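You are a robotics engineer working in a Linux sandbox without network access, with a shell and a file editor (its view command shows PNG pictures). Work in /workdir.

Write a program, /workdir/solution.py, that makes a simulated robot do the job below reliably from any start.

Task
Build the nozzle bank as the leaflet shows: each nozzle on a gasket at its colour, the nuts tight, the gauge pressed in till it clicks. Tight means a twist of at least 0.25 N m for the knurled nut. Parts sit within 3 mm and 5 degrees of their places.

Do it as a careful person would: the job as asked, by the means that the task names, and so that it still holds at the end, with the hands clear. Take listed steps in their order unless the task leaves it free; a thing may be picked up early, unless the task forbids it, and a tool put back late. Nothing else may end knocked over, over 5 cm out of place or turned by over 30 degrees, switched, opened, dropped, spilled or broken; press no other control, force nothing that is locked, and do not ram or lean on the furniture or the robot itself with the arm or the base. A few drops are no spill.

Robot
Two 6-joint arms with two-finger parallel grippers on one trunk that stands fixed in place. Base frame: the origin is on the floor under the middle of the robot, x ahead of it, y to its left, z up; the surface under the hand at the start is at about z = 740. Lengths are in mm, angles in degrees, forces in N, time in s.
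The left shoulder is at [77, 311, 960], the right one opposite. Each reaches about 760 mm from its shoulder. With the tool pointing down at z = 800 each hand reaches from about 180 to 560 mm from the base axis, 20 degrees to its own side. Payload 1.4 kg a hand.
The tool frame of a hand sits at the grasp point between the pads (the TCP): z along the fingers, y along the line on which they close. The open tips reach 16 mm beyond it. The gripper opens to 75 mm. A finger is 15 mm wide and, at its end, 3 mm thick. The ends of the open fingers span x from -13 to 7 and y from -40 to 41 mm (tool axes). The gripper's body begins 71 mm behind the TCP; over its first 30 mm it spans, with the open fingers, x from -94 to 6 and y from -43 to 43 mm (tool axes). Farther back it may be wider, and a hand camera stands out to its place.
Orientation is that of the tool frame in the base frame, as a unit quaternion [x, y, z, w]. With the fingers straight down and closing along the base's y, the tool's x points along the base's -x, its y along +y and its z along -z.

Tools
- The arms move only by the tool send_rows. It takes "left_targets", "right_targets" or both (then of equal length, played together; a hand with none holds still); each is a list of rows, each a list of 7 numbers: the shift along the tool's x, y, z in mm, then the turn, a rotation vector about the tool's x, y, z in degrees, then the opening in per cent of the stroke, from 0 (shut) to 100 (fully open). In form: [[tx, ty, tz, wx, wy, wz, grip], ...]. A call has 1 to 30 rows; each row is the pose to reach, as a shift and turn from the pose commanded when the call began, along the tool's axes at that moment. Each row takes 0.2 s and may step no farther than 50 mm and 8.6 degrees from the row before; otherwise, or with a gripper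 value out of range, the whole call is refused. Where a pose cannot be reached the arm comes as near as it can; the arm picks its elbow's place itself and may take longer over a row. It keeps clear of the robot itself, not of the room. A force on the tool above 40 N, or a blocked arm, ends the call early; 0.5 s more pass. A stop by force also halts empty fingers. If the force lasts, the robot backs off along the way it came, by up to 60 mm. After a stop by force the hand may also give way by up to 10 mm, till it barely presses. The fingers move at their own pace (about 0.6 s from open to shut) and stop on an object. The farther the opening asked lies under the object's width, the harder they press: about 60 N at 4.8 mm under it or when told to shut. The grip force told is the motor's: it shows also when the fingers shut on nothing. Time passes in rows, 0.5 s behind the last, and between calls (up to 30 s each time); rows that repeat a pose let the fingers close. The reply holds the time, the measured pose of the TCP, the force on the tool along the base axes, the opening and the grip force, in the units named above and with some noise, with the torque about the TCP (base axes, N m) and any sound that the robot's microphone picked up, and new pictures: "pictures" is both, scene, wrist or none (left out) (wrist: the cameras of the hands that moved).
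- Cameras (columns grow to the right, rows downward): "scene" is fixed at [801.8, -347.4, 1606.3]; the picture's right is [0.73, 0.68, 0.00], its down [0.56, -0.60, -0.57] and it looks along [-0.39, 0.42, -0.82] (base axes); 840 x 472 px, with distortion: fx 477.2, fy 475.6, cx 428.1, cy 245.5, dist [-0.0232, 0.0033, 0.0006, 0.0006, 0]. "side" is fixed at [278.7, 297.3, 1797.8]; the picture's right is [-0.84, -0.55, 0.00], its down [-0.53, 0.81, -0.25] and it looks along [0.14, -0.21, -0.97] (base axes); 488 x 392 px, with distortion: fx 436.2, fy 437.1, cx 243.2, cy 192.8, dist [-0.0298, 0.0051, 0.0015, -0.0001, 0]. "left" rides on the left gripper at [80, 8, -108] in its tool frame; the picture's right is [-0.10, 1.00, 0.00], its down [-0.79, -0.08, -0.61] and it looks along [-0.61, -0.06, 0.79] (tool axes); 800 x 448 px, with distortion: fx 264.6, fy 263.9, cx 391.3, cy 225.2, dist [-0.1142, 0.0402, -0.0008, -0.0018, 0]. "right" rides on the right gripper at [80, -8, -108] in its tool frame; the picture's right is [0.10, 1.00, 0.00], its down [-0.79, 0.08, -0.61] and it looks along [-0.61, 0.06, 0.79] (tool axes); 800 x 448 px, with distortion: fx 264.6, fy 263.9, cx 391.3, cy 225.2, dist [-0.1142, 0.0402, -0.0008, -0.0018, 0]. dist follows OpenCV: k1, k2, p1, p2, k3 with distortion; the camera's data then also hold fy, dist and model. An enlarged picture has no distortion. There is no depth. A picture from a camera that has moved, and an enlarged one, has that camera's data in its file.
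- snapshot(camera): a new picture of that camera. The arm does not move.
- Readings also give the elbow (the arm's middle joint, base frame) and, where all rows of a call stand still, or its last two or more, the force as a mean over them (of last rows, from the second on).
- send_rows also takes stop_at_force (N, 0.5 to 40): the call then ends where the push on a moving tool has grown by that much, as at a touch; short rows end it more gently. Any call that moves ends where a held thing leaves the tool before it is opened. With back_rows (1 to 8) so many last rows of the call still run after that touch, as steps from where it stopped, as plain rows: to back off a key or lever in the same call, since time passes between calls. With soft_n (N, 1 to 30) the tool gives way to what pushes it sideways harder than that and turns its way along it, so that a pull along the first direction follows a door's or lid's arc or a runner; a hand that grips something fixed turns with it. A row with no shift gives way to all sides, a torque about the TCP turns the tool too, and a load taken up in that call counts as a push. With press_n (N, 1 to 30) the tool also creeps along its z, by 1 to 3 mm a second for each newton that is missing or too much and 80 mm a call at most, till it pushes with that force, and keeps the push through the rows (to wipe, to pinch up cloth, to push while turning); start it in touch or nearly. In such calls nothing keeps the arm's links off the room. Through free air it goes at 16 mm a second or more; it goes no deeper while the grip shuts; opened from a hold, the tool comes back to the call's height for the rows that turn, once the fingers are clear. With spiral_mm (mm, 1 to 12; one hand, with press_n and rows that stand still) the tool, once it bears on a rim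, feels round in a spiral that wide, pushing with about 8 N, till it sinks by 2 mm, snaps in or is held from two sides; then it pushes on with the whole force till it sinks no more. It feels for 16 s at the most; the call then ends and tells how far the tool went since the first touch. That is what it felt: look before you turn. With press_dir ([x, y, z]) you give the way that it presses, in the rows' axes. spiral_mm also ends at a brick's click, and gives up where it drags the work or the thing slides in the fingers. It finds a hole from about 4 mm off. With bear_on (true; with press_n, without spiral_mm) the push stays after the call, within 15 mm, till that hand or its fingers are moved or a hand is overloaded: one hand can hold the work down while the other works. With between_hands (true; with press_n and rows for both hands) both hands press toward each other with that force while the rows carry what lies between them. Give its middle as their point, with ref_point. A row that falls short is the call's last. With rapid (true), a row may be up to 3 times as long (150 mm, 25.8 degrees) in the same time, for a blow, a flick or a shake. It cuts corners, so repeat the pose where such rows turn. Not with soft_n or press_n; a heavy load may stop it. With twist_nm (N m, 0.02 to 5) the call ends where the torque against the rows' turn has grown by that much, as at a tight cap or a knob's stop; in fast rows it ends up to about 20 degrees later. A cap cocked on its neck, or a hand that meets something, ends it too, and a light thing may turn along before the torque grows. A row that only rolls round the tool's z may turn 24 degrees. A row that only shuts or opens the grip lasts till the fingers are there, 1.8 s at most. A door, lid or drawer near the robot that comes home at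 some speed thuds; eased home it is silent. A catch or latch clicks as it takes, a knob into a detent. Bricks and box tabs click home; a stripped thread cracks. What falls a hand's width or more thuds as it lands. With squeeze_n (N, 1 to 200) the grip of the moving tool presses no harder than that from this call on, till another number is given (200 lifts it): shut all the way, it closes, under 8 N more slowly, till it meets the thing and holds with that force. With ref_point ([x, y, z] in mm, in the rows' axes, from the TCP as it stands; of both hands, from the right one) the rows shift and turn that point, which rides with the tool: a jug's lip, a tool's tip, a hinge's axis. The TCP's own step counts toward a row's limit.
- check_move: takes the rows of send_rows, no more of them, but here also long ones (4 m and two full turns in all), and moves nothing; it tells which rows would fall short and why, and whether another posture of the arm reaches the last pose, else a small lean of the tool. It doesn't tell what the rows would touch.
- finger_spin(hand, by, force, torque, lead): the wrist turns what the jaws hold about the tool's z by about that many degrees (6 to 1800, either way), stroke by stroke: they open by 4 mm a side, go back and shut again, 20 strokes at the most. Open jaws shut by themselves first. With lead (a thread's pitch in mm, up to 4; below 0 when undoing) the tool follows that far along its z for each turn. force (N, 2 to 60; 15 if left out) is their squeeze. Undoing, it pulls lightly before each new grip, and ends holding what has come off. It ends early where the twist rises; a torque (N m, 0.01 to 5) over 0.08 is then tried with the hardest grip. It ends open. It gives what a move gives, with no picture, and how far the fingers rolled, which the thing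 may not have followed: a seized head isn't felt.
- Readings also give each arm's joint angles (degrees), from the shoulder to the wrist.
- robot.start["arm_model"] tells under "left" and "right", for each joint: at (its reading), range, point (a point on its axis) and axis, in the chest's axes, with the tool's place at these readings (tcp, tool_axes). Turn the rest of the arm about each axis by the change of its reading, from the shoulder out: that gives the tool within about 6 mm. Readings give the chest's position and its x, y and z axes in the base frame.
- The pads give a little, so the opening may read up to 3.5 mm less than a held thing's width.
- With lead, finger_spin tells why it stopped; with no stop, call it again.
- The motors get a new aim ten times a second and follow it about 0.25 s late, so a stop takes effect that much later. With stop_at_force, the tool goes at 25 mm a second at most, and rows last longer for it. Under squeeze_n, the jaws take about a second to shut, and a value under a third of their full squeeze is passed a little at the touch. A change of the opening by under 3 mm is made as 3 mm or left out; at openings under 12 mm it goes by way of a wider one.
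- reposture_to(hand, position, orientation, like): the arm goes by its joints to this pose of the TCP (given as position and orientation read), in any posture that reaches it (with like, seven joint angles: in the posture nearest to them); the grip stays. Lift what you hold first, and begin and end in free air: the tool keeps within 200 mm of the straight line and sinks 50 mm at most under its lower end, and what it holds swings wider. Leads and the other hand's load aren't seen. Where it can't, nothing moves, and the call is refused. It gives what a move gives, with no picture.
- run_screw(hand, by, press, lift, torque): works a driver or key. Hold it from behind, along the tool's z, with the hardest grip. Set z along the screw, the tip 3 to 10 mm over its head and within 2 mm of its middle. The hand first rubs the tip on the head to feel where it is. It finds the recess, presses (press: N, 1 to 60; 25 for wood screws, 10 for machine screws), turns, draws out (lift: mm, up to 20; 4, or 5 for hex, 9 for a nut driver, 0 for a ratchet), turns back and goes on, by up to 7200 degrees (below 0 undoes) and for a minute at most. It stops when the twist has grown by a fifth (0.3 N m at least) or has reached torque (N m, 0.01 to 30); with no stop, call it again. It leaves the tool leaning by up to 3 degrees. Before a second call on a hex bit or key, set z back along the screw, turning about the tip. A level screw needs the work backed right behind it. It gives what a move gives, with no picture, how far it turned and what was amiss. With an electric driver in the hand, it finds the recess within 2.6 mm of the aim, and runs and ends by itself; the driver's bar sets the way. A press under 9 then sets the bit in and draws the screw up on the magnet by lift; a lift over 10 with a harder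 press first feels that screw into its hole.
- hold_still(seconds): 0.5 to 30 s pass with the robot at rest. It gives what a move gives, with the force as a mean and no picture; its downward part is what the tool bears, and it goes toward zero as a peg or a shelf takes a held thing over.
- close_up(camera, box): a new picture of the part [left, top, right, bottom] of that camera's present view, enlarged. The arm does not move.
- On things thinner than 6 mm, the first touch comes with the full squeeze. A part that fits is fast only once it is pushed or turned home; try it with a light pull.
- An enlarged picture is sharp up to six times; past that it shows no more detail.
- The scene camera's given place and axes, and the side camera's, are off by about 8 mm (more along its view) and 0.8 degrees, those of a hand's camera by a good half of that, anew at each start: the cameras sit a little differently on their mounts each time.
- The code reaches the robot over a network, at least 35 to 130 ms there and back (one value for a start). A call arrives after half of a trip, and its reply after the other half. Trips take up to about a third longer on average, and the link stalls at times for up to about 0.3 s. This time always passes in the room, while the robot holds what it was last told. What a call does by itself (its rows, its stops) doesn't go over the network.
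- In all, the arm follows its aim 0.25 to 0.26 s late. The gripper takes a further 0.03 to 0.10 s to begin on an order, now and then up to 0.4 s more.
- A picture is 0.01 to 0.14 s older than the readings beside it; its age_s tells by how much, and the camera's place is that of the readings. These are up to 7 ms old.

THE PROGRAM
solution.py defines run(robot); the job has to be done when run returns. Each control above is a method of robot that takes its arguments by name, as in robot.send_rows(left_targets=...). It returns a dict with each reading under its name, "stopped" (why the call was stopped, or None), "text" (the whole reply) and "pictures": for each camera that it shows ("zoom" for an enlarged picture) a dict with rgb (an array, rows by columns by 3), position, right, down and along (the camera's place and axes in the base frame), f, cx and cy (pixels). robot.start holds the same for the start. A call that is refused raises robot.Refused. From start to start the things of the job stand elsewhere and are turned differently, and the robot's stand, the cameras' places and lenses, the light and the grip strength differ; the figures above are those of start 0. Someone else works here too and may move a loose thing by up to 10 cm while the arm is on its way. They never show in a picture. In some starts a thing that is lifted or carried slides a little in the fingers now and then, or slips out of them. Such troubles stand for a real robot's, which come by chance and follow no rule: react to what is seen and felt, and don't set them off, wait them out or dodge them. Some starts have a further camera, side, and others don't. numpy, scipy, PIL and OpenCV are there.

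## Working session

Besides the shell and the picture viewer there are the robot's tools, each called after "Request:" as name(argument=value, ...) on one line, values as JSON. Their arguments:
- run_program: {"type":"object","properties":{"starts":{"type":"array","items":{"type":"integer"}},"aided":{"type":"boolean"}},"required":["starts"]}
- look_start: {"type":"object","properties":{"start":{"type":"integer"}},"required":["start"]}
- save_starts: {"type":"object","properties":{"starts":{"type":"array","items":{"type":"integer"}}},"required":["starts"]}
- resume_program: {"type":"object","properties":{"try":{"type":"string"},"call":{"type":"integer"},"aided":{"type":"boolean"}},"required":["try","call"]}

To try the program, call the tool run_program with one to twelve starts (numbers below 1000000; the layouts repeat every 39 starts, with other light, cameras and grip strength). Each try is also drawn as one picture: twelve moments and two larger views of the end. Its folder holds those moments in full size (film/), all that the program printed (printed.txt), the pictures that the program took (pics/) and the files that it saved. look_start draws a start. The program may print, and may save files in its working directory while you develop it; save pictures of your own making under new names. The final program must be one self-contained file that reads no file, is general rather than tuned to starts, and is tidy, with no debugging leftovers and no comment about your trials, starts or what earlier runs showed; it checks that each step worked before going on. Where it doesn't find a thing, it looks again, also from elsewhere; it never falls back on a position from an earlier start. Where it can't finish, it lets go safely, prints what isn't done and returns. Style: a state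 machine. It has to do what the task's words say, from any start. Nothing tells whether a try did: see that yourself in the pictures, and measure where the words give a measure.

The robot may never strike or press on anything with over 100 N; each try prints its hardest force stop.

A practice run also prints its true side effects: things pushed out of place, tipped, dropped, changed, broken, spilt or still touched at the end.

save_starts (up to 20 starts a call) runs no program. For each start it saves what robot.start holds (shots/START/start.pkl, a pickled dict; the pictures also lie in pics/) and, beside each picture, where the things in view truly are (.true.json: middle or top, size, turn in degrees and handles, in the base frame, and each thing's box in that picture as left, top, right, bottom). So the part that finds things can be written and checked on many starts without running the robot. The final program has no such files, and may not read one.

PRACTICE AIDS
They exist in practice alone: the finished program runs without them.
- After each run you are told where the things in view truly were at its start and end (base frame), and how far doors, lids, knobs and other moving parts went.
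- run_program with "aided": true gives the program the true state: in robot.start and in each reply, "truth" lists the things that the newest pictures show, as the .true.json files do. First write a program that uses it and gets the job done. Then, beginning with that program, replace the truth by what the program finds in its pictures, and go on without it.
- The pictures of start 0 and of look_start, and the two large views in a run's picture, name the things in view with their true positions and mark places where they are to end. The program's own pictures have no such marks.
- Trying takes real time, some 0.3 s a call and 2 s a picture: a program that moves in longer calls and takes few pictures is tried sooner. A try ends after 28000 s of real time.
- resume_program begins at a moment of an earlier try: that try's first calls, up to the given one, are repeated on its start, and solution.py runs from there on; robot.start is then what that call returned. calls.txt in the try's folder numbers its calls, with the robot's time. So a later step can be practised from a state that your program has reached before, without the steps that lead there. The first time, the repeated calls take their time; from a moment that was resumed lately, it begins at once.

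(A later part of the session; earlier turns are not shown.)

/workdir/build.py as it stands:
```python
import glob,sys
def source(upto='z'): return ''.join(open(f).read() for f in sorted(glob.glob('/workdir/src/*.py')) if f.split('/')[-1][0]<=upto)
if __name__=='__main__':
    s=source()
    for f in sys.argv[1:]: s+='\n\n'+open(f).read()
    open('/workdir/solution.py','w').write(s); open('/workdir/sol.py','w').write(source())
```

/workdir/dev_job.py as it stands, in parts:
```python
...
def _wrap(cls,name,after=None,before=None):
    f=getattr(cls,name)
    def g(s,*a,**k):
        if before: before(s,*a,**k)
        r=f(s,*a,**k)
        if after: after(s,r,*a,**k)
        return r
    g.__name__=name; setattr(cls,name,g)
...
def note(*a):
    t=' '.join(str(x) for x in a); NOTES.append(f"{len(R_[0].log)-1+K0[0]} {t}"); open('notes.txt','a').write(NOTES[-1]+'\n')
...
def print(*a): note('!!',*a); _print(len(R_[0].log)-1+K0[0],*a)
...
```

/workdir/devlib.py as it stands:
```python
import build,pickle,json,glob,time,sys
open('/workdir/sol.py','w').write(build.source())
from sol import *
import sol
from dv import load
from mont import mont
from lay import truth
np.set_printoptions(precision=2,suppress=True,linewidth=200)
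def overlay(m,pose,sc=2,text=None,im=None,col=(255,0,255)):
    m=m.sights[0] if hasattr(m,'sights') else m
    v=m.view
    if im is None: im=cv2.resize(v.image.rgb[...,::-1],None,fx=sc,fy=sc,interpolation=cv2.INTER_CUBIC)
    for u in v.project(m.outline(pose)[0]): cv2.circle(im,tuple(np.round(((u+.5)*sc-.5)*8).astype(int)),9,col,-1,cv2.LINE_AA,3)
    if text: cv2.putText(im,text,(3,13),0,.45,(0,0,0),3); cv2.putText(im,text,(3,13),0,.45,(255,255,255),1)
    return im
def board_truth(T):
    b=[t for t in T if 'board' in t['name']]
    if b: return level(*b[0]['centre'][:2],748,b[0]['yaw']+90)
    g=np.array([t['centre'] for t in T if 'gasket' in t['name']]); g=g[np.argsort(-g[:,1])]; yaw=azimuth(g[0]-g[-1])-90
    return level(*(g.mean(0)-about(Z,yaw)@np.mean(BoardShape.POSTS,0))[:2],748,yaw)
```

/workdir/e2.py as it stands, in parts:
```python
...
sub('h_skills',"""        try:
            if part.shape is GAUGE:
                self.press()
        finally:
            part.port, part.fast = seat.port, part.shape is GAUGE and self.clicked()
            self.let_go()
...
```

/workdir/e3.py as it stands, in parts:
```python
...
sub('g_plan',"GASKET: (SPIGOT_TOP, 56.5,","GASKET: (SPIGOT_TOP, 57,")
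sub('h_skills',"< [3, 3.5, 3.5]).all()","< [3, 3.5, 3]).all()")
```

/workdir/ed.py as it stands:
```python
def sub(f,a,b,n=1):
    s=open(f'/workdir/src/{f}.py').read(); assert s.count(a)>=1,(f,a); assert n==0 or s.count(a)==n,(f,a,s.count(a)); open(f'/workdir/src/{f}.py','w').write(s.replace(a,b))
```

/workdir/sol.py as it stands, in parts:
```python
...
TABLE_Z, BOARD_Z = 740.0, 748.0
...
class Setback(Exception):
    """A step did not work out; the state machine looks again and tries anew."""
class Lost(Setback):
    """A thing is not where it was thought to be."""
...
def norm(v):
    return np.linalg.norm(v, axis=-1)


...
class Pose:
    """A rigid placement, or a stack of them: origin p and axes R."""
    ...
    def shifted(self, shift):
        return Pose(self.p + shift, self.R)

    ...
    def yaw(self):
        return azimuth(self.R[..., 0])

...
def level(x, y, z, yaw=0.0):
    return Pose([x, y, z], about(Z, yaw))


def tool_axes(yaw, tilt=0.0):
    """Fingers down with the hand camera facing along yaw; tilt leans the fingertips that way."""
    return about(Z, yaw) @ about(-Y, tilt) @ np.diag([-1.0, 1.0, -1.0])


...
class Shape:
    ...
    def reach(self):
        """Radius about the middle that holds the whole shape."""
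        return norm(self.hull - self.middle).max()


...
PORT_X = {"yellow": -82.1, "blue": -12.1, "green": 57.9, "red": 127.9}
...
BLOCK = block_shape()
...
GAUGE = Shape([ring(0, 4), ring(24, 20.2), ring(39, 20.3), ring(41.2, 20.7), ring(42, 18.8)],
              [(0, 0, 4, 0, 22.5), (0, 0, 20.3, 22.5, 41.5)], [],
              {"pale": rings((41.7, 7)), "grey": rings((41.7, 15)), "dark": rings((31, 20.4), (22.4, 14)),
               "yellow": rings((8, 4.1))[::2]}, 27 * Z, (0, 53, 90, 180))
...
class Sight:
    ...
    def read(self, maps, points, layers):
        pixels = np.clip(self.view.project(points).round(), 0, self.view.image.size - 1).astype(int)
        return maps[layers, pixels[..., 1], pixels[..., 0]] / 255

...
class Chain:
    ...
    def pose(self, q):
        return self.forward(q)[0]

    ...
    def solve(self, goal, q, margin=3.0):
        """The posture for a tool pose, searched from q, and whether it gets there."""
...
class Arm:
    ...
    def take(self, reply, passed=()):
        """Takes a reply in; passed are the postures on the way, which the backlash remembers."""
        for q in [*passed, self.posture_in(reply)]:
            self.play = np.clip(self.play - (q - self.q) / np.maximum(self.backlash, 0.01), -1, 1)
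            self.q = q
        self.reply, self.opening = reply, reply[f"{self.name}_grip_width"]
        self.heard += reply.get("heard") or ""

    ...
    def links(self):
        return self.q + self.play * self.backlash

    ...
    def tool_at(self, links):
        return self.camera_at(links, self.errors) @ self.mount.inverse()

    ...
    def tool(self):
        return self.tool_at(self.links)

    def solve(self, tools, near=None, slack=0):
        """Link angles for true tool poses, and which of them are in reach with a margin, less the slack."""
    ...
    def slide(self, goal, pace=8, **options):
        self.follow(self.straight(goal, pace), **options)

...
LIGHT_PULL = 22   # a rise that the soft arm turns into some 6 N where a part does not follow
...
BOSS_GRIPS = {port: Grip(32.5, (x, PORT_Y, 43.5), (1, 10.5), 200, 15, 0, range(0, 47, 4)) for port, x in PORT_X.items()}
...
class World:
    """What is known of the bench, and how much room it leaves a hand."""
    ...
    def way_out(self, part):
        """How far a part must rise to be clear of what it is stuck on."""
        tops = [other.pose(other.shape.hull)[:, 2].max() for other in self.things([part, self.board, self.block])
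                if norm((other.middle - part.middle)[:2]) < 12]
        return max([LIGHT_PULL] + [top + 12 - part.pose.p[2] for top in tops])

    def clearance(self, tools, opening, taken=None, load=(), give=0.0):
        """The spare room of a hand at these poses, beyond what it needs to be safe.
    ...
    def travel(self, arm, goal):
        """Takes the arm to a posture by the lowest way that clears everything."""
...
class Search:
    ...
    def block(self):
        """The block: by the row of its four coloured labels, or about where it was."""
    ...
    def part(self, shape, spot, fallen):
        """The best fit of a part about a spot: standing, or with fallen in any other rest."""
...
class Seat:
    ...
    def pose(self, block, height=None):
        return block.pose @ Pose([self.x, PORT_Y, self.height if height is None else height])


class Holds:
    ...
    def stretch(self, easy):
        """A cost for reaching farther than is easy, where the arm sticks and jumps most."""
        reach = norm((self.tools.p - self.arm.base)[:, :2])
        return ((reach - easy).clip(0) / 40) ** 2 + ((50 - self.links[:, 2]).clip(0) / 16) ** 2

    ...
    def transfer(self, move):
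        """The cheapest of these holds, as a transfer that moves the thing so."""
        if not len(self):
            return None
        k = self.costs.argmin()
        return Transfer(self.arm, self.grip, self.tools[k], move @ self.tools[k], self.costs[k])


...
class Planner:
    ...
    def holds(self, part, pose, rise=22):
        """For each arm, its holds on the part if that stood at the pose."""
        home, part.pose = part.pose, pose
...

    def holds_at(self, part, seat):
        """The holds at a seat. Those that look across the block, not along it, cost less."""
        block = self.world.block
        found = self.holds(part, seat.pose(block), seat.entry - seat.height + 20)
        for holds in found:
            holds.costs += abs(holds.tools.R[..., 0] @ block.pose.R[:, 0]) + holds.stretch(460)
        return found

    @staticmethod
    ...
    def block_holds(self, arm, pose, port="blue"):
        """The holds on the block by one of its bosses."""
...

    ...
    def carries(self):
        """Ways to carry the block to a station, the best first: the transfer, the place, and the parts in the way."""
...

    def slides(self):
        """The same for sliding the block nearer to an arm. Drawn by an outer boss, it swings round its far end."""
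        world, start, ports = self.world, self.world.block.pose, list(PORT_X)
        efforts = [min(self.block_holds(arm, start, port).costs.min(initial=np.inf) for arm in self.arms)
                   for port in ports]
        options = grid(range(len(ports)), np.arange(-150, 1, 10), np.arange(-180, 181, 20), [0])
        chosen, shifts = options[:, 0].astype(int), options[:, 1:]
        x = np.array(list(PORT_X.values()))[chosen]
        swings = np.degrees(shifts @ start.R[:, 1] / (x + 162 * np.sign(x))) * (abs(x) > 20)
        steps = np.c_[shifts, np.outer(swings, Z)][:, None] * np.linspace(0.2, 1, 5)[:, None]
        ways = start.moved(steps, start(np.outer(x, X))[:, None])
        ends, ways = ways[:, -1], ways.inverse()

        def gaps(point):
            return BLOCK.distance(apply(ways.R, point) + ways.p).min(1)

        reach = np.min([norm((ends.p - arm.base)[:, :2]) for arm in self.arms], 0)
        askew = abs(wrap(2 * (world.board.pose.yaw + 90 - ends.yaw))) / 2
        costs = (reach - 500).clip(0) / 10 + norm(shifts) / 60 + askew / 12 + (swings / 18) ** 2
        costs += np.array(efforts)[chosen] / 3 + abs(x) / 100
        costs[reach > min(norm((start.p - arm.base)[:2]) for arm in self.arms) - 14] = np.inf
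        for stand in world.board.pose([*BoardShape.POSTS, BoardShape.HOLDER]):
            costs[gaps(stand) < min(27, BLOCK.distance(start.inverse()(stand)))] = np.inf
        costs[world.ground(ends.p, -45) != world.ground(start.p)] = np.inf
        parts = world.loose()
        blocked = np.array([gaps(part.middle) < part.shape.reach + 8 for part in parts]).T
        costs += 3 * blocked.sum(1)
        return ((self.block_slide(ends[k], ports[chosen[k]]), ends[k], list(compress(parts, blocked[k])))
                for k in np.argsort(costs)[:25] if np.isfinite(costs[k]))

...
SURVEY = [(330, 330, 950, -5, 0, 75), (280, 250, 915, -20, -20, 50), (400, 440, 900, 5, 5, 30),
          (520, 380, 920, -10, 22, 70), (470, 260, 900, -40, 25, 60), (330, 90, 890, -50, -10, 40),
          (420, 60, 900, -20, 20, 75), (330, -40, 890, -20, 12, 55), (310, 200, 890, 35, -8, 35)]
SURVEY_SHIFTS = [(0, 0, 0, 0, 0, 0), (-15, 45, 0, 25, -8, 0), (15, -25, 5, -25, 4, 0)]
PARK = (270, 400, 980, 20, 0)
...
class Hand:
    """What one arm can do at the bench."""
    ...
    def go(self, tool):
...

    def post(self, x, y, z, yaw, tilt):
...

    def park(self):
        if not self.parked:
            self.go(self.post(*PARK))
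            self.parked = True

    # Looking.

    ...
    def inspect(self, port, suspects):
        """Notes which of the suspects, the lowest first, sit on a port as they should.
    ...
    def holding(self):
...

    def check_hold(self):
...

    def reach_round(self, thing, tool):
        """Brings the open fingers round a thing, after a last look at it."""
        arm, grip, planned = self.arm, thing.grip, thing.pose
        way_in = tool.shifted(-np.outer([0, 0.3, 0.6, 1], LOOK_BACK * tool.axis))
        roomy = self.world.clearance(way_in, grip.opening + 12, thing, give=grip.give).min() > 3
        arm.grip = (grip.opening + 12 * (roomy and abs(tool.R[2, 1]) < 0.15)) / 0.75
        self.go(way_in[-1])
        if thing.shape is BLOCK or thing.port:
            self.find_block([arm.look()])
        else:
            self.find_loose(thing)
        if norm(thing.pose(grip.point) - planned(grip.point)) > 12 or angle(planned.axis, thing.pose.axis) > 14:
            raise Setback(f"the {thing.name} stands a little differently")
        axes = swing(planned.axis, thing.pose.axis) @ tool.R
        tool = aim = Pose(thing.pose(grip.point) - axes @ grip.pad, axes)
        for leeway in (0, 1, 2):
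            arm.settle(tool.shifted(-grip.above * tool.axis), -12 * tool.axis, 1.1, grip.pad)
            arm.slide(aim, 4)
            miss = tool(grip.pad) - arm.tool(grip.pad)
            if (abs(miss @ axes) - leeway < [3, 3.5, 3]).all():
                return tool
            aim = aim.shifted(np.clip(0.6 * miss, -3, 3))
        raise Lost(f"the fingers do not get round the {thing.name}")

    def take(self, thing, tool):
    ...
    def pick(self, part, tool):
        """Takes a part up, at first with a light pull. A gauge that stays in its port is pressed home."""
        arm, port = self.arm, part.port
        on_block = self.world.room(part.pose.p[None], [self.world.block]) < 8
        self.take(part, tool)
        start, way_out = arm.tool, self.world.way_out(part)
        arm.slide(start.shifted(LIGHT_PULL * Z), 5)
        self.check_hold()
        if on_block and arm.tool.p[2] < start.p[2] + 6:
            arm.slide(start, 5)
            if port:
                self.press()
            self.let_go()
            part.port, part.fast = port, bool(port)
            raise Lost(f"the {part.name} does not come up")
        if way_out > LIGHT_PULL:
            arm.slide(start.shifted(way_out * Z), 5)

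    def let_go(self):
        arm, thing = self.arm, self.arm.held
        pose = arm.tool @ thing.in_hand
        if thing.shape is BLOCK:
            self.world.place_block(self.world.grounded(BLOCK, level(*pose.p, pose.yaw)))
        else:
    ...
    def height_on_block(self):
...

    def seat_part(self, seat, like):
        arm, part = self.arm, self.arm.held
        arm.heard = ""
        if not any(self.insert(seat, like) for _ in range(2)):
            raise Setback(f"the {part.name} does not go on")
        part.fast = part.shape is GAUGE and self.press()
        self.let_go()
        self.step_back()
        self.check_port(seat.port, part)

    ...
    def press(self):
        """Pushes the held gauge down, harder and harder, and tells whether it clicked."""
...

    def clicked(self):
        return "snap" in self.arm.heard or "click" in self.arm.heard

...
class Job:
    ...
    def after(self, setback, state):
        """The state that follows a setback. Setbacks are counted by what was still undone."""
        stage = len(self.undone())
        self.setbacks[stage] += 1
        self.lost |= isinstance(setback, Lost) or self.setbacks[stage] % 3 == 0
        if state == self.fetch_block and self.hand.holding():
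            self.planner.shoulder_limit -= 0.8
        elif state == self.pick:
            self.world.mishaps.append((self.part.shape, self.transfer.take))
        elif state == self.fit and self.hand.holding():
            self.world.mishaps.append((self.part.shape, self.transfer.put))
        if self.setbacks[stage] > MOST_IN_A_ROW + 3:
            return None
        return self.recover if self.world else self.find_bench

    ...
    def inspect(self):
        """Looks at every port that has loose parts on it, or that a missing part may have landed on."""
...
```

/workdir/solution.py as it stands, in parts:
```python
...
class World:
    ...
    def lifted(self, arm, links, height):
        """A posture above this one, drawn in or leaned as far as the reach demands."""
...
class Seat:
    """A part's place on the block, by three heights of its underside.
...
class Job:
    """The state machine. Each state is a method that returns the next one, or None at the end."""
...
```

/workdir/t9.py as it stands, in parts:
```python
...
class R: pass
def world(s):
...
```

View /workdir/m33.png

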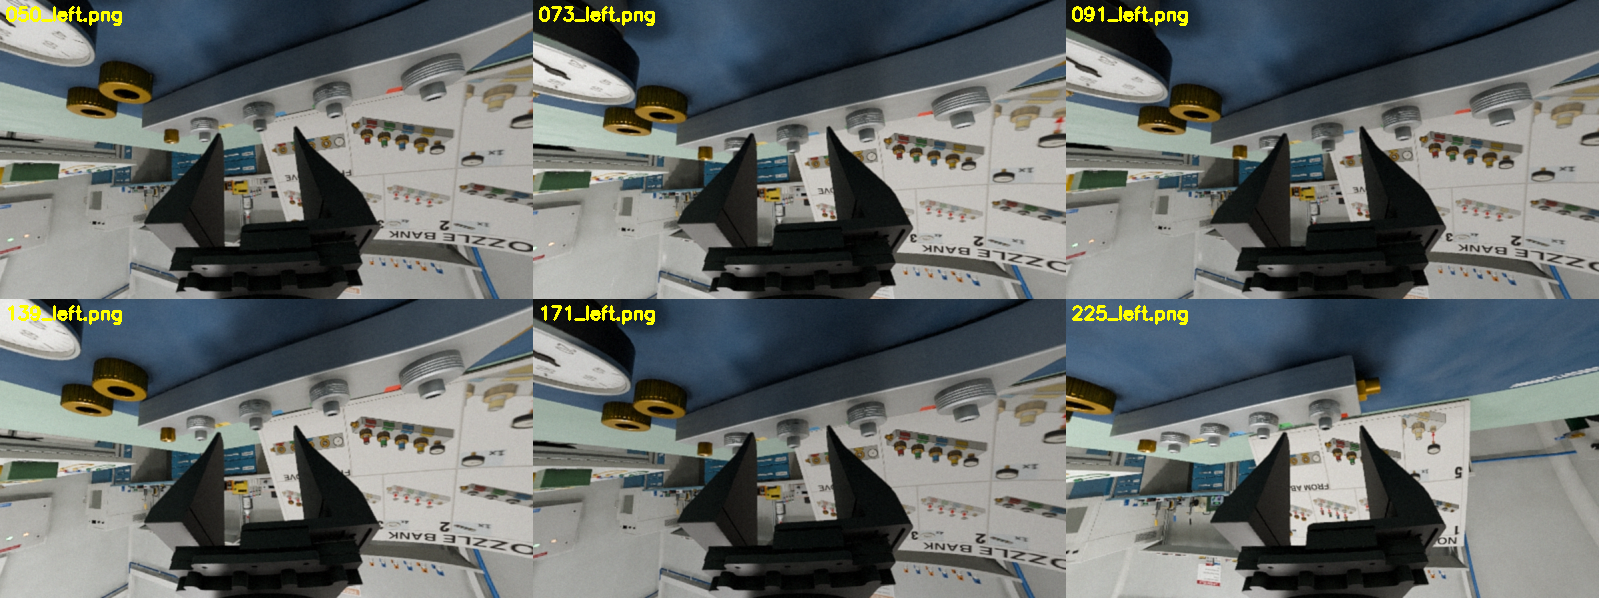

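```bash
cd /workdir && python3 - <<'EOF'
from ed import sub
sub('h_skills', """        if not self.parked:
            self.go(self.post(*PARK))
            self.parked = True
""", """        if not self.parked:
            posts = self.post(*PARK).shifted(-self.arm.side * np.outer(np.arange(0, 121, 10), Y))
            self.go(posts[np.minimum(self.world.clearance(posts, 75), 22).argmax()])
            self.parked = True
""")
sub('h_skills', """        arm.grip = (grip.opening + 12 * (roomy and abs(tool.R[2, 1]) < 0.15)) / 0.75
""", """        arm.grip = min((grip.opening + 12 * (roomy and abs(tool.R[2, 1]) < 0.15)) / 0.75, 100)
""")
sub('h_skills', """        start, way_out = arm.tool, self.world.way_out(part)
        arm.slide(start.shifted(LIGHT_PULL * Z), 5)
        self.check_hold()
        if on_block and arm.tool.p[2] < start.p[2] + 6:
            arm.slide(start, 5)
            if port:
                self.press()
            self.let_go()
            part.port, part.fast = port, bool(port)
            raise Lost(f"the {part.name} does not come up")
        if way_out > LIGHT_PULL:
            arm.slide(start.shifted(way_out * Z), 5)
""", """        start, way_out = arm.tool, self.world.way_out(part)
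        if not self.comes_up() and on_block:
            arm.slide(start, 5)
            if port:
                self.press()
            self.let_go()
            part.port, part.fast = port, bool(port)
            raise Lost(f"the {part.name} does not come up")
        if way_out > LIGHT_PULL:
            arm.slide(start.shifted(way_out * Z), 5)

    def comes_up(self):
        \"\"\"Tries the held part with a light pull.\"\"\"
        start = self.arm.tool
        self.arm.slide(start.shifted(LIGHT_PULL * Z), 5)
        self.check_hold()
        return self.arm.tool.p[2] > start.p[2] + 6
""")
sub('h_skills', """        part.fast = part.shape is GAUGE and self.press()
        self.let_go()
""", """        if part.shape is GAUGE:
            self.click_in(seat)
        self.let_go()
""")
sub('h_skills', """    def clicked(self):
""", """    def click_in(self, seat):
        \"\"\"Presses the held gauge home. Without a click it stays in the fingers, unless it withstands a pull.\"\"\"
        arm, start = self.arm, self.arm.tool
        if not self.press():
            if self.comes_up():
                arm.slide(arm.tool.shifted((seat.entry + 12 - self.height_on_block()) * Z), 5)
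                raise Setback("the gauge does not click in")
            arm.slide(start, 5)
            self.press()
        arm.held.fast = True

    def clicked(self):
""")
sub('i_job', """        elif state == self.pick:
            self.world.mishaps.append((self.part.shape, self.transfer.take))
""", """        elif state in (self.fetch_block, self.slide_block) and not self.hand.holding():
            self.world.mishaps.append((BLOCK, self.transfer.take))
        elif state == self.pick:
            self.world.mishaps.append((self.part.shape, self.transfer.take))
""")
EOF
python3 build.py; cat > t81.py <<'EOF'
from t9 import *
W,A=world(0)
W2=World(level(611,164,BOARD_Z,0)); W2.block.pose=level(645,36,748,88)@Pose([-11,0,0]); P=Planner(W2,A)
for p,c in zip(W2.gaskets,[(493,332),(493,270),(494,111),(494,49)]): p.pose=Pose([*c,757])
for p,c in zip(W2.nuts,[(331,44,740),(486,-117,748),(566,-88,748),(567,-160,748)]): p.pose=Pose(c)
W2.gauge.pose=Pose([497,-16,754])
for rnd in range(4):
    print('round',rnd,'carry',[bool(t) for t,_,_ in P.carries()].count(True))
    for port in PORT_X:
        h=P.block_holds(A[0],W2.block.pose,port); print('  ',port,len(h),np.sort(h.costs)[:3].round(1), h.links[np.argsort(h.costs)[:1]].round() if len(h) else '')
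    for k,(t,end,bl) in enumerate(P.slides()):
        if t:
            q,ok=t.arm.solve(t.take); print(k,t.arm.name,t.grip.point,t.take.p,180-t.take.tilt,q.round(),t.cost, end.p,end.yaw, t.arm.solve(t.put)[0].round(),len(bl))
            W2.mishaps.append((BLOCK,t.take)); break
EOF
python3 t81.py
```

```text
round 0 carry 0
   yellow 0 [] 
   blue 12 [14.1 14.1 14.1] [[27. 66. 52. 18. 93.  4.]]
   green 30 [9.9 9.9 9.9] [[20. 66. 47. 30. 89. -1.]]
   red 46 [7.3 7.3 7.4] [[14. 65. 48. 34. 91.  2.]]
0 left [-12.1   4.4  43.5] [633.7   15.53 799.75] 44.00000000011866 [27. 66. 52. 18. 93.  4.] 14.06452421388828 [594.62 205.01 748.  ] 88.0 [ 9. 43. 98. -4. 81. -9.] 0
round 1 carry 0
   yellow 0 [] 
   blue 12 [15.6 16.1 17.4] [[ 22.  71.  41.  27.  70. -22.]]
   green 30 [9.9 9.9 9.9] [[20. 66. 47. 30. 89. -1.]]
   red 46 [7.3 7.3 7.4] [[14. 65. 48. 34. 91.  2.]]
0 left [-12.1   4.4  43.5] [635.75  18.25 799.75] 44.00000000011866 [ 22.  71.  41.  27.  70. -22.] 15.643804446393071 [594.62 205.01 748.  ] 88.0 [  4.  48.  85.  14.  59. -38.] 0
round 2 carry 0
   yellow 0 [] 
   blue 12 [18.1 18.9 19.2] [[ 29.  67.  49.  20. 101.  12.]]
   green 30 [9.9 9.9 9.9] [[20. 66. 47. 30. 89. -1.]]
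   red 46 [7.3 7.3 7.4] [[14. 65. 48. 34. 91.  2.]]
0 left [-12.1   4.4  43.5] [633.37  14.43 799.75] 44.00000000011866 [ 29.  67.  49.  20. 101.  12.] 18.07139200962227 [594.62 205.01 748.  ] 88.0 [11. 42. 99. -5. 89. -1.] 0
round 3 carry 0
   yellow 0 [] 
   blue 12 [19.9 20.4 21.5] [[ 22.  71.  41.  27.  70. -22.]]
   green 30 [9.9 9.9 9.9] [[20. 66. 47. 30. 89. -1.]]
   red 46 [7.3 7.3 7.4] [[14. 65. 48. 34. 91.  2.]]
0 left [-12.1   4.4  43.5] [635.75  18.25 799.75] 44.00000000011866 [ 22.  71.  41.  27.  70. -22.] 19.912504317158234 [594.62 205.01 748.  ] 88.0 [  4.  48.  85.  14.  59. -38.] 0
```

```bash
cd /workdir && python3 - <<'EOF'
import re
s=open('sol.py').read()
s=s.replace("        costs += 3 * blocked.sum(1)\n","        costs += 3 * blocked.sum(1)\n        print([(ports[c],round(float(efforts[c]),1),round(float(costs[chosen==c].min()),1), shifts[chosen==c][costs[chosen==c].argmin()][:2], round(float(reach[chosen==c][costs[chosen==c].argmin()]))) for c in range(4)])\n")
open('sol.py','w').write(s)
EOF
sed -i 's/range(4):/range(1):/' t81.py; python3 t81.py; cat > t82.py <<'EOF'
from t9 import *
for s in range(29):
    W,A=world(s); P=Planner(W,A)
    if any(t for t,_,_ in P.carries()): continue
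    print(s,W.block.pose.p,end=' '); P.slides()
EOF
timeout 100 python3 t82.py; python3 build.py
```

```text
round 0 carry 0
   yellow 0 [] 
   blue 12 [14.1 14.1 14.1] [[27. 66. 52. 18. 93.  4.]]
   green 30 [9.9 9.9 9.9] [[20. 66. 47. 30. 89. -1.]]
   red 46 [7.3 7.3 7.4] [[14. 65. 48. 34. 91.  2.]]
0 left [-12.1   4.4  43.5] [633.7   15.53 799.75] 44.00000000011866 [27. 66. 52. 18. 93.  4.] 14.06452421388828 [594.62 205.01 748.  ] 88.0 [ 9. 43. 98. -4. 81. -9.] 0
```

```bash
cd /workdir && cat > t83.py <<'EOF'
from t9 import *
import inspect,textwrap,sol
src=textwrap.dedent(inspect.getsource(Planner.slides)).replace("    costs += 3 * blocked.sum(1)\n","    costs += 3 * blocked.sum(1)\n    print([(ports[c],round(float(efforts[c]),1),round(float(costs[chosen==c].min()),1), shifts[chosen==c][costs[chosen==c].argmin()][:2], round(float(reach[chosen==c][costs[chosen==c].argmin()]))) for c in range(4)])\n")
g=vars(sol); exec(src,g); Planner.slides=g['slides']
W,A=world(0)
def mk(b,blk,yaw,gask,nuts,gauge):
    W2=World(level(*b,BOARD_Z,0)); W2.block.pose=level(*blk,748,yaw)@Pose([-11,0,0]); P=Planner(W2,A)
    for p,c in zip(W2.gaskets,gask): p.pose=Pose([*c,757])
    for p,c in zip(W2.nuts,nuts): p.pose=Pose(c)
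    W2.gauge.pose=Pose(gauge); return P
print(33); mk((611,164),(645,36),88,[(493,332),(493,270),(494,111),(494,49)],[(331,44,740),(486,-117,748),(566,-88,748),(567,-160,748)],[497,-16,754]).slides()
print(34); mk((618,55),(674,66),65,[(500,223),(500,161),(500,2),(500,-60)],[(327,-173,740),(500,-313,748),(572,-197,748),(572,-255,748)],[442,-163,740]).slides()
print(32); mk((623,60),(656,85),-110,[(503,226),(503,164),(505,5),(505,-57)],[(466,-199,740),(469,-291,748),(628,-172,748),(613,-262,748)],[413,-118,740]).slides()
print(31); mk((618,5),(605,-19),-88,[(500,173),(500,111),(500,-48),(500,-110)],[(500,-247,748),(478,-304,748),(677,-240,748),(586,-278,748)],[542,-195,748]).slides()
for s in range(29):
    W,_=world(s)
    if min(norm((W.block.pose.p-a.base)[:2]) for a in A)>600: print(s,W.block.pose.p,end=' '); Planner(W,A).slides()
EOF
timeout 60 python3 t83.py
```

```text
33
[('yellow', 10.7, 16.0, array([-30., 180.]), 575), ('blue', 14.1, 12.4, array([-50., 180.]), 543), ('green', 9.9, 14.1, array([-70., 140.]), 550), ('red', 7.3, 14.0, array([-90., 180.]), 544)]
34
[('yellow', 12.4, 21.0, array([-100., -180.]), 542), ('blue', 14.9, 14.7, array([-70., 160.]), 546), ('green', 16.2, 18.0, array([-100.,   20.]), 582), ('red', 21.8, 21.0, array([-130.,   20.]), 583)]
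32
[('yellow', 13.7, 15.7, array([-90.,  20.]), 572), ('blue', 12.6, 12.0, array([-70., 120.]), 536), ('green', 12.8, 17.1, array([ -70., -180.]), 573), ('red', 10.2, 17.0, array([ -70., -180.]), 573)]
31
[('yellow', 5.9, 9.4, array([-60., 180.]), 518), ('blue', 10.2, 8.8, array([-40., 180.]), 521), ('green', 6.8, 9.7, array([-40., 180.]), 529), ('red', 4.5, 9.6, array([-50., 180.]), 530)]
4 [659.85  88.94 748.  ] [('yellow', 8.2, 14.7, array([-30., 160.]), 576), ('blue', 12.0, 11.9, array([-90., 160.]), 512), ('green', 19.3, 16.5, array([-70.,  80.]), 562), ('red', 21.5, 18.1, array([-70., 100.]), 567)]
11 [667.28 117.86 748.  ] [('yellow', 7.9, 15.3, array([-20., 120.]), 591), ('blue', 11.7, 12.5, array([-90.,  80.]), 527), ('green', 18.6, 16.2, array([-70.,  60.]), 566), ('red', inf, inf, array([-150., -180.]), 579)]
17 [650.62  13.99 748.  ] [('yellow', 10.6, 16.7, array([-50.,  80.]), 592), ('blue', 15.5, 13.0, array([-80.,  60.]), 558), ('green', 14.6, 16.0, array([-60., 140.]), 565), ('red', 10.9, 15.5, array([-70., 160.]), 564)]
20 [686.62  12.01 748.  ] [('yellow', 17.2, 21.4, array([-100.,  180.]), 573), ('blue', inf, inf, array([-150., -180.]), 495), ('green', 18.7, 21.8, array([-50., 160.]), 605), ('red', 14.0, 20.9, array([-70., 160.]), 603)]
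```

```bash
cd /workdir && python3 - <<'EOF'
from ed import sub
sub('g_plan', """        efforts = [min(self.block_holds(arm, start, port).costs.min(initial=np.inf) for arm in self.arms)
                   for port in ports]
""", """        failed = [tool.p for shape, tool in world.mishaps if shape is BLOCK]
        efforts = [min(self.block_holds(arm, start, port).costs.min(initial=np.inf) for arm in self.arms)
                   + 9 * sum(norm(spot - start(BOSS_GRIPS[port].point)) < 25 for spot in failed) for port in ports]
""")
sub('g_plan', """        \"\"\"The holds at a seat. Those that look across the block, not along it, cost less.\"\"\"
""", """        \"\"\"The holds at a seat. Those that look across the block, and down into the gauge's socket, cost less.\"\"\"
""")
sub('g_plan', """            holds.costs += abs(holds.tools.R[..., 0] @ block.pose.R[:, 0]) + holds.stretch(460)
""", """            holds.costs += abs(holds.tools.R[..., 0] @ block.pose.R[:, 0]) + holds.stretch(460)
            holds.costs += (part.shape is GAUGE) * (holds.leans - 30).clip(0) / 6
""")
EOF
python3 build.py; sed -i 's/range(1):/range(3):/' t81.py; timeout 40 python3 t81.py | grep -v "^   "; cat > t80.py <<'EOF'
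from t9 import *
W,A=world(0)
for bx,by in ((611,164),(520,170),(620,-70),(560,100)):
  for R in A:
    W=World(level(bx,by,BOARD_Z,0)); H=Hand(R,W); got=[]
    H.go=lambda t:got.append(t); H.park(); park=got[0]; q,ok=R.solve(park); R.follow=lambda *a,**k:None; R.play=np.zeros(6)
    goals=[H.post(*p[:5]) for sh in SURVEY_SHIFTS for p in np.add(SURVEY,sh)]; goals=[g for g in goals if R.solve(g)[1] and W.clearance(g,75)>12]
    rng=np.random.default_rng(0)
    for _ in range(25):
        g=Pose([rng.uniform(280,600),R.side*rng.uniform(-80,420),rng.uniform(810,870)],tool_axes(rng.uniform(-90,90),rng.uniform(-10,40)))
        if R.solve(g)[1] and W.clearance(g,75)>0: goals.append(g)
    qs=[R.solve(g)[0] for g in goals]; bad=0;n=0
    pairs=[(q,g) for g in qs]+[(g,q) for g in qs]+list(zip(qs,qs[1:]))
    for a,b in pairs:
        R.q=a; n+=1
        try: W.travel(R,b)
        except Setback: bad+=1; print('    ',R.tool_at(a).p,R.tool_at(a).yaw.round(),R.tool_at(b).p,R.tool_at(b).yaw.round(),W.clearance(R.tool_at(a),75).round(),W.clearance(R.tool_at(b),75).round())
    print(bx,by,R.name,'park',park.p,ok,W.clearance(park,75),'bad',bad,'of',n,flush=True)
EOF
timeout 60 python3 t80.py
```

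```text
round 0 carry 0
0 left [-12.1   4.4  43.5] [633.7   15.53 799.75] 44.00000000011866 [27. 66. 52. 18. 93.  4.] 14.06452421388828 [594.62 205.01 748.  ] 88.0 [ 9. 43. 98. -4. 81. -9.] 0
round 1 carry 0
0 left [127.9   4.4  43.5] [640.07 153.96 800.93] 32.00000000018338 [14. 65. 48. 34. 91.  2.] 7.311145143131834 [596.51 210.53 748.  ] 107.01830209996069 [-3. 40. 97. 12. 92.  3.] 0
round 2 carry 0
0 left [57.9  4.4 43.5] [637.27  85.03 800.58] 36.00000000015774 [20. 66. 47. 30. 89. -1.] 9.870022560897981 [594.05 167.65 748.  ] 107.5007025675561 [10. 42. 95.  8. 94.  6.] 0
611 164 left park [270. 400. 980.] True 23.0 bad 0 of 143
611 164 right park [ 270. -350.  980.] True 23.0 bad 0 of 104
520 170 left park [270. 400. 980.] True 23.0 bad 0 of 143
520 170 right park [ 270. -340.  980.] True 23.0 bad 0 of 104
620 -70 left park [270. 400. 980.] True 23.0 bad 0 of 143
620 -70 right park [ 270. -400.  980.] True 23.0 bad 0 of 134
560 100 left park [270. 400. 980.] True 23.0 bad 0 of 143
     [ 270. -400.  980.] 160.0 [ 481.32 -383.58  836.42] -98.0 23.0 22.0
     [ 481.32 -383.58  836.42] -98.0 [ 270. -400.  980.] 160.0 22.0 23.0
560 100 right park [ 270. -400.  980.] True 23.0 bad 2 of 128
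```

```bash
cd /workdir && cat dev_flip.py; cat dev_job.py | head -70
```

```text
# ---- development: one port only; the nut is first turned over on purpose
_steps=Job.steps
def _one(s):
    st=_steps(s)
    if not hasattr(s,'_port'): s._port=st[0][2] if s.robot.start['left_position'][0]*10%2<1 else st[3][2]
    return [x for x in st if x[2]==s._port and x[0]=='put on']
Job.steps=_one
_rev=nut_is_reversed; LIE=[1]; _rt=righted
def righted(sight,pose):
    p=_rt(sight,pose)
    if sight.shape is NUT and not QUIET[0]: note('  righted',p is not pose,round(pose.tilt),round(angle(sight.view.camera.p-pose(NUT.middle),pose.axis)))
    if sight.shape is NUT and LIE[0]:
        slant=angle(sight.view.camera.p-pose(NUT.middle),pose.axis)
        if 18<abs(slant-90)<78 or QUIET[0]: return p@Pose(2*NUT.middle,about(X,180))
    return p
def _sd(s,r):
    if s.part.shape is NUT:
        note('  nut now',round(s.part.pose.tilt),[(t['centre'],t['tilt']) for t in R_[0].truth if 'nut' in t['name']])
        if s.part.pose.tilt<20 and LIE[0]:
            LIE[0]=0; s.world.nuts[:]=[s.part]; note('TRUE PERCEPTION')
_wrap(Job,'set_down',_sd)
def _pp(s):
    if s.candidates[0].shape is NUT and len(s.world.nuts)>1: s.world.nuts[:]=[max(s.world.nuts,key=lambda n:n.middle[1])]
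_wrap(Job,'plan_part',None,_pp)
_wrap(Hand,'pick',None,lambda s,p,t: note('  grip',p.grip.point[2],'rough'*(p.grip.narrowest==15),p.middle,round(p.pose.tilt),'tool',round(180-t.tilt)))
MOST_IN_A_ROW,MOST_SETBACKS,MOST_ROUNDS=4,8,12
# ---- development hooks
import traceback
def _wrap(cls,name,after=None,before=None):
    f=getattr(cls,name)
    def g(s,*a,**k):
        if before: before(s,*a,**k)
        r=f(s,*a,**k)
        if after: after(s,r,*a,**k)
        return r
    g.__name__=name; setattr(cls,name,g)
R_=[None]; NOTES=[]
def note(*a):
    t=' '.join(str(x) for x in a); NOTES.append(f"{len(R_[0].log)-1+K0[0]} {t}"); open('notes.txt','a').write(NOTES[-1]+'\n')
def keep(**k): R_[0].log.append(dict(call='keep',**k)) if 0 else R_[0].log[-1].setdefault('keep',[]).append(k)
NAMES={BLOCK:'block',NUT:'nut',GASKET:'gasket',GAUGE:'gauge',BEAM:'beam',STOCKED_BOARD:'board',**{v:k for k,v in NOZZLES.items()}}
def _cov(cs): return [(NAMES.get(sh) or 2*sh.half,p.p,p.R) for sh,p in cs]
def _view(v):
    d=dict(focal=v.focal,centre=v.centre,dist=v.distortion,cam=(v.camera.p,v.camera.R),covers=_cov(v.covers),rgb=cv2.imencode('.png',v.image.rgb)[1] if v.image.size[0]!=800 else None,size=v.image.size)
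    if hasattr(v,'whole'): d['whole']=_view(v.whole)
    return d
def _find(s,r,guesses,spread,*a,**k):
    n=NAMES.get(s.sights[0].shape)
    if QUIET[0] or r.pose is None: return
    note('  fit',n,f'{r.score:.2f} {r.shown:.2f}',r.pose.minus(guesses[0]))
    keep(shape=n,pose=(r.pose.p,r.pose.R),guess=(guesses[0].p,guesses[0].R),score=r.score,spread=spread,sights=[(_view(x.view),_cov(x.covers)) for x in s.sights])
QUIET=[0]
_wrap(Matcher,'find',_find)
def _q(v):
    def f(*a,**k): QUIET[0]=v
    return f
_wrap(Search,'parts',_q(0),_q(1)); _wrap(Hand,'calibrate',_q(0),_q(1))
_wrap(Arm,'settle',lambda s,r,g,*a,**k: note('  settle',g.minus(s.tool),'corr %.0f'%norm((s.chain.jacobian(s.q)[1]@(s.trim-s._t0))[:3])),lambda s,*a,**k: setattr(s,'_t0',s.trim.copy()))
_wrap(Arm,'set_opening',lambda s,r,o,**k: note('  shut',s.opening,s.reply[s.name+'_finger_force']) if o==0 else 0)
_wrap(Hand,'stroke',lambda s,r,nut,ends,sq,lim: note('  stroke',sq,round(r[0],1),r[1],R_[0].peak,s.arm.tool(GRIPS[NUT].pad)-nut.pose(GRIPS[NUT].point)))
_wrap(Hand,'sits',lambda s,r,p,v: note('  sits',p.name,p.port,r,p.fast))
_wrap(Hand,'press',lambda s,r: note('  press',r,s.height_on_block()))
_wrap(Hand,'lift_block',lambda s,r,h: note('  lifted',h,(s.arm.tool@s.arm.held.in_hand).p,round((s.arm.tool@s.arm.held.in_hand).tilt,1),s.arm.q,s.arm.load))
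_wrap(Hand,'insert',lambda s,r,seat,like: note('  insert',seat.port,r,(seat.pose(s.world.block).inverse()@s.arm.tool@s.arm.held.in_hand).p))
_wrap(Hand,'height_on_block',lambda s,r: note('  height',round(r,1)))
_wrap(Hand,'reach_round',lambda s,r,t,tool: note('  round',s.arm.name,t.name,round(180-tool.tilt),s.arm.tool.inverse()(t.pose(t.grip.point))-t.grip.pad))
for _n in ('survey','inspect','slide_block','fetch_block','pick','set_down','fit','tighten','recover','finish'):
    _wrap(Job,_n,None,lambda s,_n=_n: note(_n.upper(),getattr(getattr(s,'part',0),'name','') if _n!='survey' else ''))
_wrap(Job,'survey',lambda s,r: note('  missing',[p.name for p in s.world.parts if p.pose is None],[len(a.sightings) for a in s.arms]))
_wrap(Hand,'leave_block',lambda s,r: note('  left block',s.world.block.pose.p,round(s.world.block.pose.yaw)))
_wrap(Job,'take_block',lambda s,r: note('  to',s.station.p,round(s.station.yaw)))
MOST_IN_A_ROW,MOST_SETBACKS=5,12
ARMF=('mount','errors','sightings','friction','trim','play','grip','load','q','aim','opening')
def _pk(v): return ('P',np.array(v.p),np.array(v.R)) if isinstance(v,Pose) else v
def _un(v): return Pose(v[1],v[2]) if isinstance(v,tuple) and len(v)==3 and isinstance(v[0],str) else v
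def _things(w): return [w.board,w.block,w.fixtures[0],w.fixtures[-1],*w.parts]
def _save(job):
    st=dict(start={k:ST0[0][k] for k in ('arm_model','chest position')},arms=[{f:_pk(getattr(a,f)) for f in ARMF} for a in job.arms],
            things=[{k:_pk(v) for k,v in vars(t).items() if k not in ('shape','grip')} for t in _things(job.world)],parked=[h.parked for h in job.hands])
    pickle.dump(st,open(f'state_{len(R_[0].log)-1+K0[0]}.pkl','wb'))
_wrap(Job,'choose',None,_save)
ST0=[None]; K0=[0]
def _resume(robot):
    st=pickle.loads(RESUME[1]); K0[0]=RESUME[0]; robot.start={**robot.start,**st['start']}; ST0[0]=robot.start
    job=Job(robot)
    for a,d in zip(job.arms,st['arms']):
        for f,v in d.items(): setattr(a,f,_un(v))
    def begin():
        job.set_up(_un(st['things'][0]['pose']))
        for t,d in zip(_things(job.world),st['things']):
            for f,v in d.items(): setattr(t,f,_un(v))
        for h,p in zip(job.hands,st['parked']): h.parked=p
        job.hand=job.hands[0]; job.surveys=1
        return job.choose
    job.find_bench=begin
    return job
```

```bash
cd /workdir && python3 - <<'EOF'
from ed import sub
sub('e_world', """        \"\"\"Takes the arm to a posture by the lowest way that clears everything.\"\"\"
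        for height in (0, 835, 865, 905, 955):
            stops = [arm.links, *(self.lifted(arm, q, height) for q in (arm.links, goal) if height), goal]
            path = []
""", """        \"\"\"Takes the arm to a posture by the lowest way that clears everything, if need be by a detour.\"\"\"
        open_air = arm.solve(Pose([330, arm.side * 220, 980], tool_axes(0, 0)))[0]
        for detour, height in product(([], [open_air]), (0, 835, 865, 905, 955)):
            above = [self.lifted(arm, q, height) for q in (arm.links, goal) if height]
            stops, path = [arm.links, *above[:1], *detour, *above[1:], goal], []
""")
EOF
tail -22 dev_job.py
cat > dev_click.py <<'EOF'
# ---- development: block fetch only, or gauge only with a first insertion that misses on purpose
_steps=Job.steps; _handy=Planner.block_is_handy
def far(w): return w.board.pose.p[1]>140
def _one(s):
    st=_steps(s)
    if far(s.world): return [] if _handy(s.planner) else st
    return [x for x in st if x[0]=='press in']
Job.steps=_one
Planner.block_is_handy=lambda s: _handy(s) if far(s.world) else True
_ins=Hand.insert; MISS=[1]
def _insert(s,seat,like):
    if MISS[0]:
        MISS[0]=0; seat=Seat(seat.port,GAUGE); seat.x+=15
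    return _ins(s,seat,like)
Hand.insert=_insert
_wrap(Hand,'comes_up',lambda s,r: note('  comes up',r))
MOST_IN_A_ROW,MOST_SETBACKS,MOST_ROUNDS=3,4,6
_run=run
def run(robot):
    _run(robot); raise RuntimeError('end of a partial test')
EOF
python3 build.py dev_rec.py dev_job.py dev_click.py && python3 -c "import ast;ast.parse(open('/workdir/solution.py').read())"; sed -i 's/for bx,by in .*/for bx,by in ((560,100),):/; s/  for R in A:/  for R in A[1:]:/' t80.py; timeout 30 python3 t80.py; tail -5 solution.py
```

```text
def _resume(robot):
    st=pickle.loads(RESUME[1]); K0[0]=RESUME[0]; robot.start={**robot.start,**st['start']}; ST0[0]=robot.start
    job=Job(robot)
    for a,d in zip(job.arms,st['arms']):
        for f,v in d.items(): setattr(a,f,_un(v))
    def begin():
        job.set_up(_un(st['things'][0]['pose']))
        for t,d in zip(_things(job.world),st['things']):
            for f,v in d.items(): setattr(t,f,_un(v))
        for h,p in zip(job.hands,st['parked']): h.parked=p
        job.hand=job.hands[0]; job.surveys=1
        return job.choose
    job.find_bench=begin
    return job
_print=print
def print(*a): note('!!',*a); _print(len(R_[0].log)-1+K0[0],*a)
def run(robot):
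    robot=R_[0]=Recorder(robot)
    ST0[0]=robot.start
    try: (_resume(robot) if 'RESUME' in globals() else Job(robot)).run()
    except Exception: _print(traceback.format_exc()[-1200:])
    finally: robot.save(); open('notes.txt','w').write('\n'.join(NOTES))
560 100 right park [ 270. -400.  980.] True 23.0 bad 0 of 128
_wrap(Hand,'comes_up',lambda s,r: note('  comes up',r))
MOST_IN_A_ROW,MOST_SETBACKS,MOST_ROUNDS=3,4,6
_run=run
def run(robot):
    _run(robot); raise RuntimeError('end of a partial test')
```

Request:
run_program(starts=[33,38,30], aided=true)

```text
start 33: the program crashed; ended at 238 s after 106 calls; force stops 0; side effects: none; picture: runs/040_start33/film.png
truly, at the start (base frame, mm): manifold block middle [645.0, 36.0, 778.0], turned 88.0 degrees; white gasket middle [493.0, 332.0, 759.0], turned -90.0 degrees; yellow nozzle middle [552.0, 399.0, 769.0], turned -90.0 degrees; white gasket middle [493.0, 270.0, 759.0], turned -90.0 degrees; blue nozzle middle [405.0, 503.0, 761.0], turned 21.0 degrees; white gasket middle [494.0, 111.0, 759.0], turned -90.0 degrees; green nozzle middle [383.0, 386.0, 761.0], turned -174.0 degrees; white gasket middle [494.0, 49.0, 759.0], turned -90.0 degrees; red nozzle middle [526.0, 517.0, 769.0], turned 135.0 degrees; knurled nut middle [331.0, 44.0, 750.0], turned -102.0 degrees; knurled nut middle [486.0, -117.0, 758.0], turned 82.0 degrees; knurled nut middle [566.0, -88.0, 758.0], turned -90.0 degrees; knurled nut middle [567.0, -160.0, 758.0], turned -90.0 degrees; vacuum gauge middle [497.0, -16.0, 773.0], turned -90.0 degrees; nozzle bank board middle [611.0, 164.0, 754.0], turned -90.0 degrees
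truly, at the end (base frame, mm): manifold block middle [386.0, -53.0, 770.0], turned 82.0 degrees; white gasket middle [492.0, 332.0, 759.0], turned -90.0 degrees; yellow nozzle middle [552.0, 399.0, 769.0], turned -90.0 degrees; white gasket middle [493.0, 270.0, 759.0], turned -90.0 degrees; blue nozzle middle [405.0, 503.0, 761.0], turned 21.0 degrees; white gasket middle [493.0, 111.0, 759.0], turned -90.0 degrees; green nozzle middle [383.0, 386.0, 761.0], turned -174.0 degrees; white gasket middle [494.0, 49.0, 759.0], turned -90.0 degrees; red nozzle middle [526.0, 517.0, 769.0], turned 135.0 degrees; knurled nut middle [331.0, 44.0, 750.0], turned -102.0 degrees; knurled nut middle [485.0, -117.0, 758.0], turned 82.0 degrees; knurled nut middle [566.0, -88.0, 758.0], turned -90.0 degrees; knurled nut middle [567.0, -160.0, 758.0], turned -90.0 degrees; vacuum gauge middle [497.0, -16.0, 773.0], turned -90.0 degrees; gas meter middle [290.0, -635.0, 940.0], turned 180.0 degrees; dust cap middle [225.0, -650.0, 1075.0], turned -180.0 degrees
55 Setback: the left arm does not reach that far
106 The nozzle bank is built.
Traceback (most recent call last):
  File "solution.py", line 2547, in run
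    _run(robot); raise RuntimeError('end of a partial test')
                 ^^^^^^^^^^^^^^^^^^^^^^^^^^^^^^^^^^^^^^^^^^^
RuntimeError: end of a partial test

start 38: the program crashed; ended at 205 s after 100 calls; force stops 0; side effects: none; picture: runs/040_start38/film.png
truly, at the start (base frame, mm): manifold block middle [493.0, -4.0, 778.0], turned -90.0 degrees; white gasket middle [400.0, 173.0, 759.0], turned -90.0 degrees; yellow nozzle middle [429.0, 220.0, 769.0], turned -143.0 degrees; white gasket middle [400.0, 111.0, 759.0], turned -90.0 degrees; blue nozzle middle [409.0, 301.0, 769.0], turned 121.0 degrees; white gasket middle [400.0, -48.0, 759.0], turned -90.0 degrees; green nozzle middle [330.0, 228.0, 752.0], turned 103.0 degrees; white gasket middle [400.0, -110.0, 759.0], turned -90.0 degrees; red nozzle middle [446.0, 403.0, 752.0], turned 178.0 degrees; knurled nut middle [400.0, -247.0, 758.0], turned -90.0 degrees; knurled nut middle [258.0, -276.0, 750.0], turned -178.0 degrees; knurled nut middle [498.0, -227.0, 758.0], turned -63.0 degrees; knurled nut middle [496.0, -333.0, 758.0], turned 35.0 degrees; vacuum gauge middle [315.0, -134.0, 759.0], turned -88.0 degrees; nozzle bank board middle [518.0, 5.0, 754.0], turned -90.0 degrees
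truly, at the end (base frame, mm): manifold block middle [493.0, -4.0, 778.0], turned -90.0 degrees; white gasket middle [400.0, 173.0, 759.0], turned -90.0 degrees; yellow nozzle middle [429.0, 220.0, 769.0], turned -143.0 degrees; white gasket middle [400.0, 111.0, 759.0], turned -90.0 degrees; blue nozzle middle [409.0, 301.0, 769.0], turned 121.0 degrees; white gasket middle [400.0, -48.0, 759.0], turned -90.0 degrees; green nozzle middle [330.0, 228.0, 752.0], turned 103.0 degrees; white gasket middle [400.0, -110.0, 759.0], turned -90.0 degrees; red nozzle middle [446.0, 403.0, 752.0], turned 178.0 degrees; knurled nut middle [400.0, -247.0, 758.0], turned -90.0 degrees; knurled nut middle [258.0, -276.0, 750.0], turned -178.0 degrees; knurled nut middle [498.0, -227.0, 758.0], turned -63.0 degrees; knurled nut middle [496.0, -333.0, 758.0], turned 35.0 degrees; vacuum gauge middle [497.0, 147.0, 805.0], turned -62.0 degrees; gas meter middle [190.0, -785.0, 940.0], turned 180.0 degrees
66 Setback: the gauge does not click in
100 The nozzle bank is built.
Traceback (most recent call last):
  File "solution.py", line 2547, in run
    _run(robot); raise RuntimeError('end of a partial test')
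                 ^^^^^^^^^^^^^^^^^^^^^^^^^^^^^^^^^^^^^^^^^^^
RuntimeError: end of a partial test

start 30: the program crashed; ended at 471 s after 201 calls; force stops 0; side effects: none; picture: runs/040_start30/film.png
truly, at the start (base frame, mm): manifold block middle [563.0, 85.0, 778.0], turned -93.0 degrees; white gasket middle [404.0, 220.0, 759.0], turned -90.0 degrees; yellow nozzle middle [464.0, 287.0, 769.0], turned -90.0 degrees; white gasket middle [403.0, 158.0, 759.0], turned -90.0 degrees; blue nozzle middle [426.0, 406.0, 769.0], turned 158.0 degrees; white gasket middle [402.0, -1.0, 759.0], turned -90.0 degrees; green nozzle middle [413.0, 334.0, 769.0], turned -131.0 degrees; white gasket middle [402.0, -63.0, 759.0], turned -90.0 degrees; red nozzle middle [464.0, 357.0, 769.0], turned -90.0 degrees; knurled nut middle [401.0, -200.0, 758.0], turned -90.0 degrees; knurled nut middle [249.0, -194.0, 750.0], turned -63.0 degrees; knurled nut middle [529.0, -202.0, 758.0], turned -9.0 degrees; knurled nut middle [480.0, -287.0, 758.0], turned 177.0 degrees; vacuum gauge middle [341.0, -115.0, 759.0], turned -66.0 degrees; nozzle bank board middle [521.0, 51.0, 754.0], turned -90.0 degrees
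truly, at the end (base frame, mm): manifold block middle [563.0, 85.0, 778.0], turned -93.0 degrees; white gasket middle [404.0, 220.0, 759.0], turned -90.0 degrees; yellow nozzle middle [464.0, 287.0, 769.0], turned -90.0 degrees; white gasket middle [403.0, 158.0, 759.0], turned -90.0 degrees; blue nozzle middle [426.0, 406.0, 769.0], turned 158.0 degrees; white gasket middle [402.0, -1.0, 759.0], turned -90.0 degrees; green nozzle middle [413.0, 334.0, 769.0], turned -131.0 degrees; white gasket middle [402.0, -63.0, 759.0], turned -90.0 degrees; red nozzle middle [464.0, 357.0, 769.0], turned -90.0 degrees; knurled nut middle [401.0, -200.0, 758.0], turned -90.0 degrees; knurled nut middle [249.0, -194.0, 750.0], turned -63.0 degrees; knurled nut middle [529.0, -202.0, 758.0], turned -9.0 degrees; knurled nut middle [480.0, -287.0, 758.0], turned 177.0 degrees; vacuum gauge middle [293.0, -34.0, 759.0], turned 127.0 degrees; gas meter middle [190.0, -735.0, 940.0], turned 180.0 degrees; dust cap middle [255.0, -750.0, 1075.0], turned -180.0 degrees
41 Setback: the gauge is not where it was
118 Setback: the gauge is not where it was
198 Setback: no gauge has been found
201 Not done: press in the gauge at the gauge port
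Traceback (most recent call last):
  File "solution.py", line 2547, in run
    _run(robot); raise RuntimeError('end of a partial test')
                 ^^^^^^^^^^^^^^^^^^^^^^^^^^^^^^^^^^^^^^^^^^^
RuntimeError: end of a partial test
```

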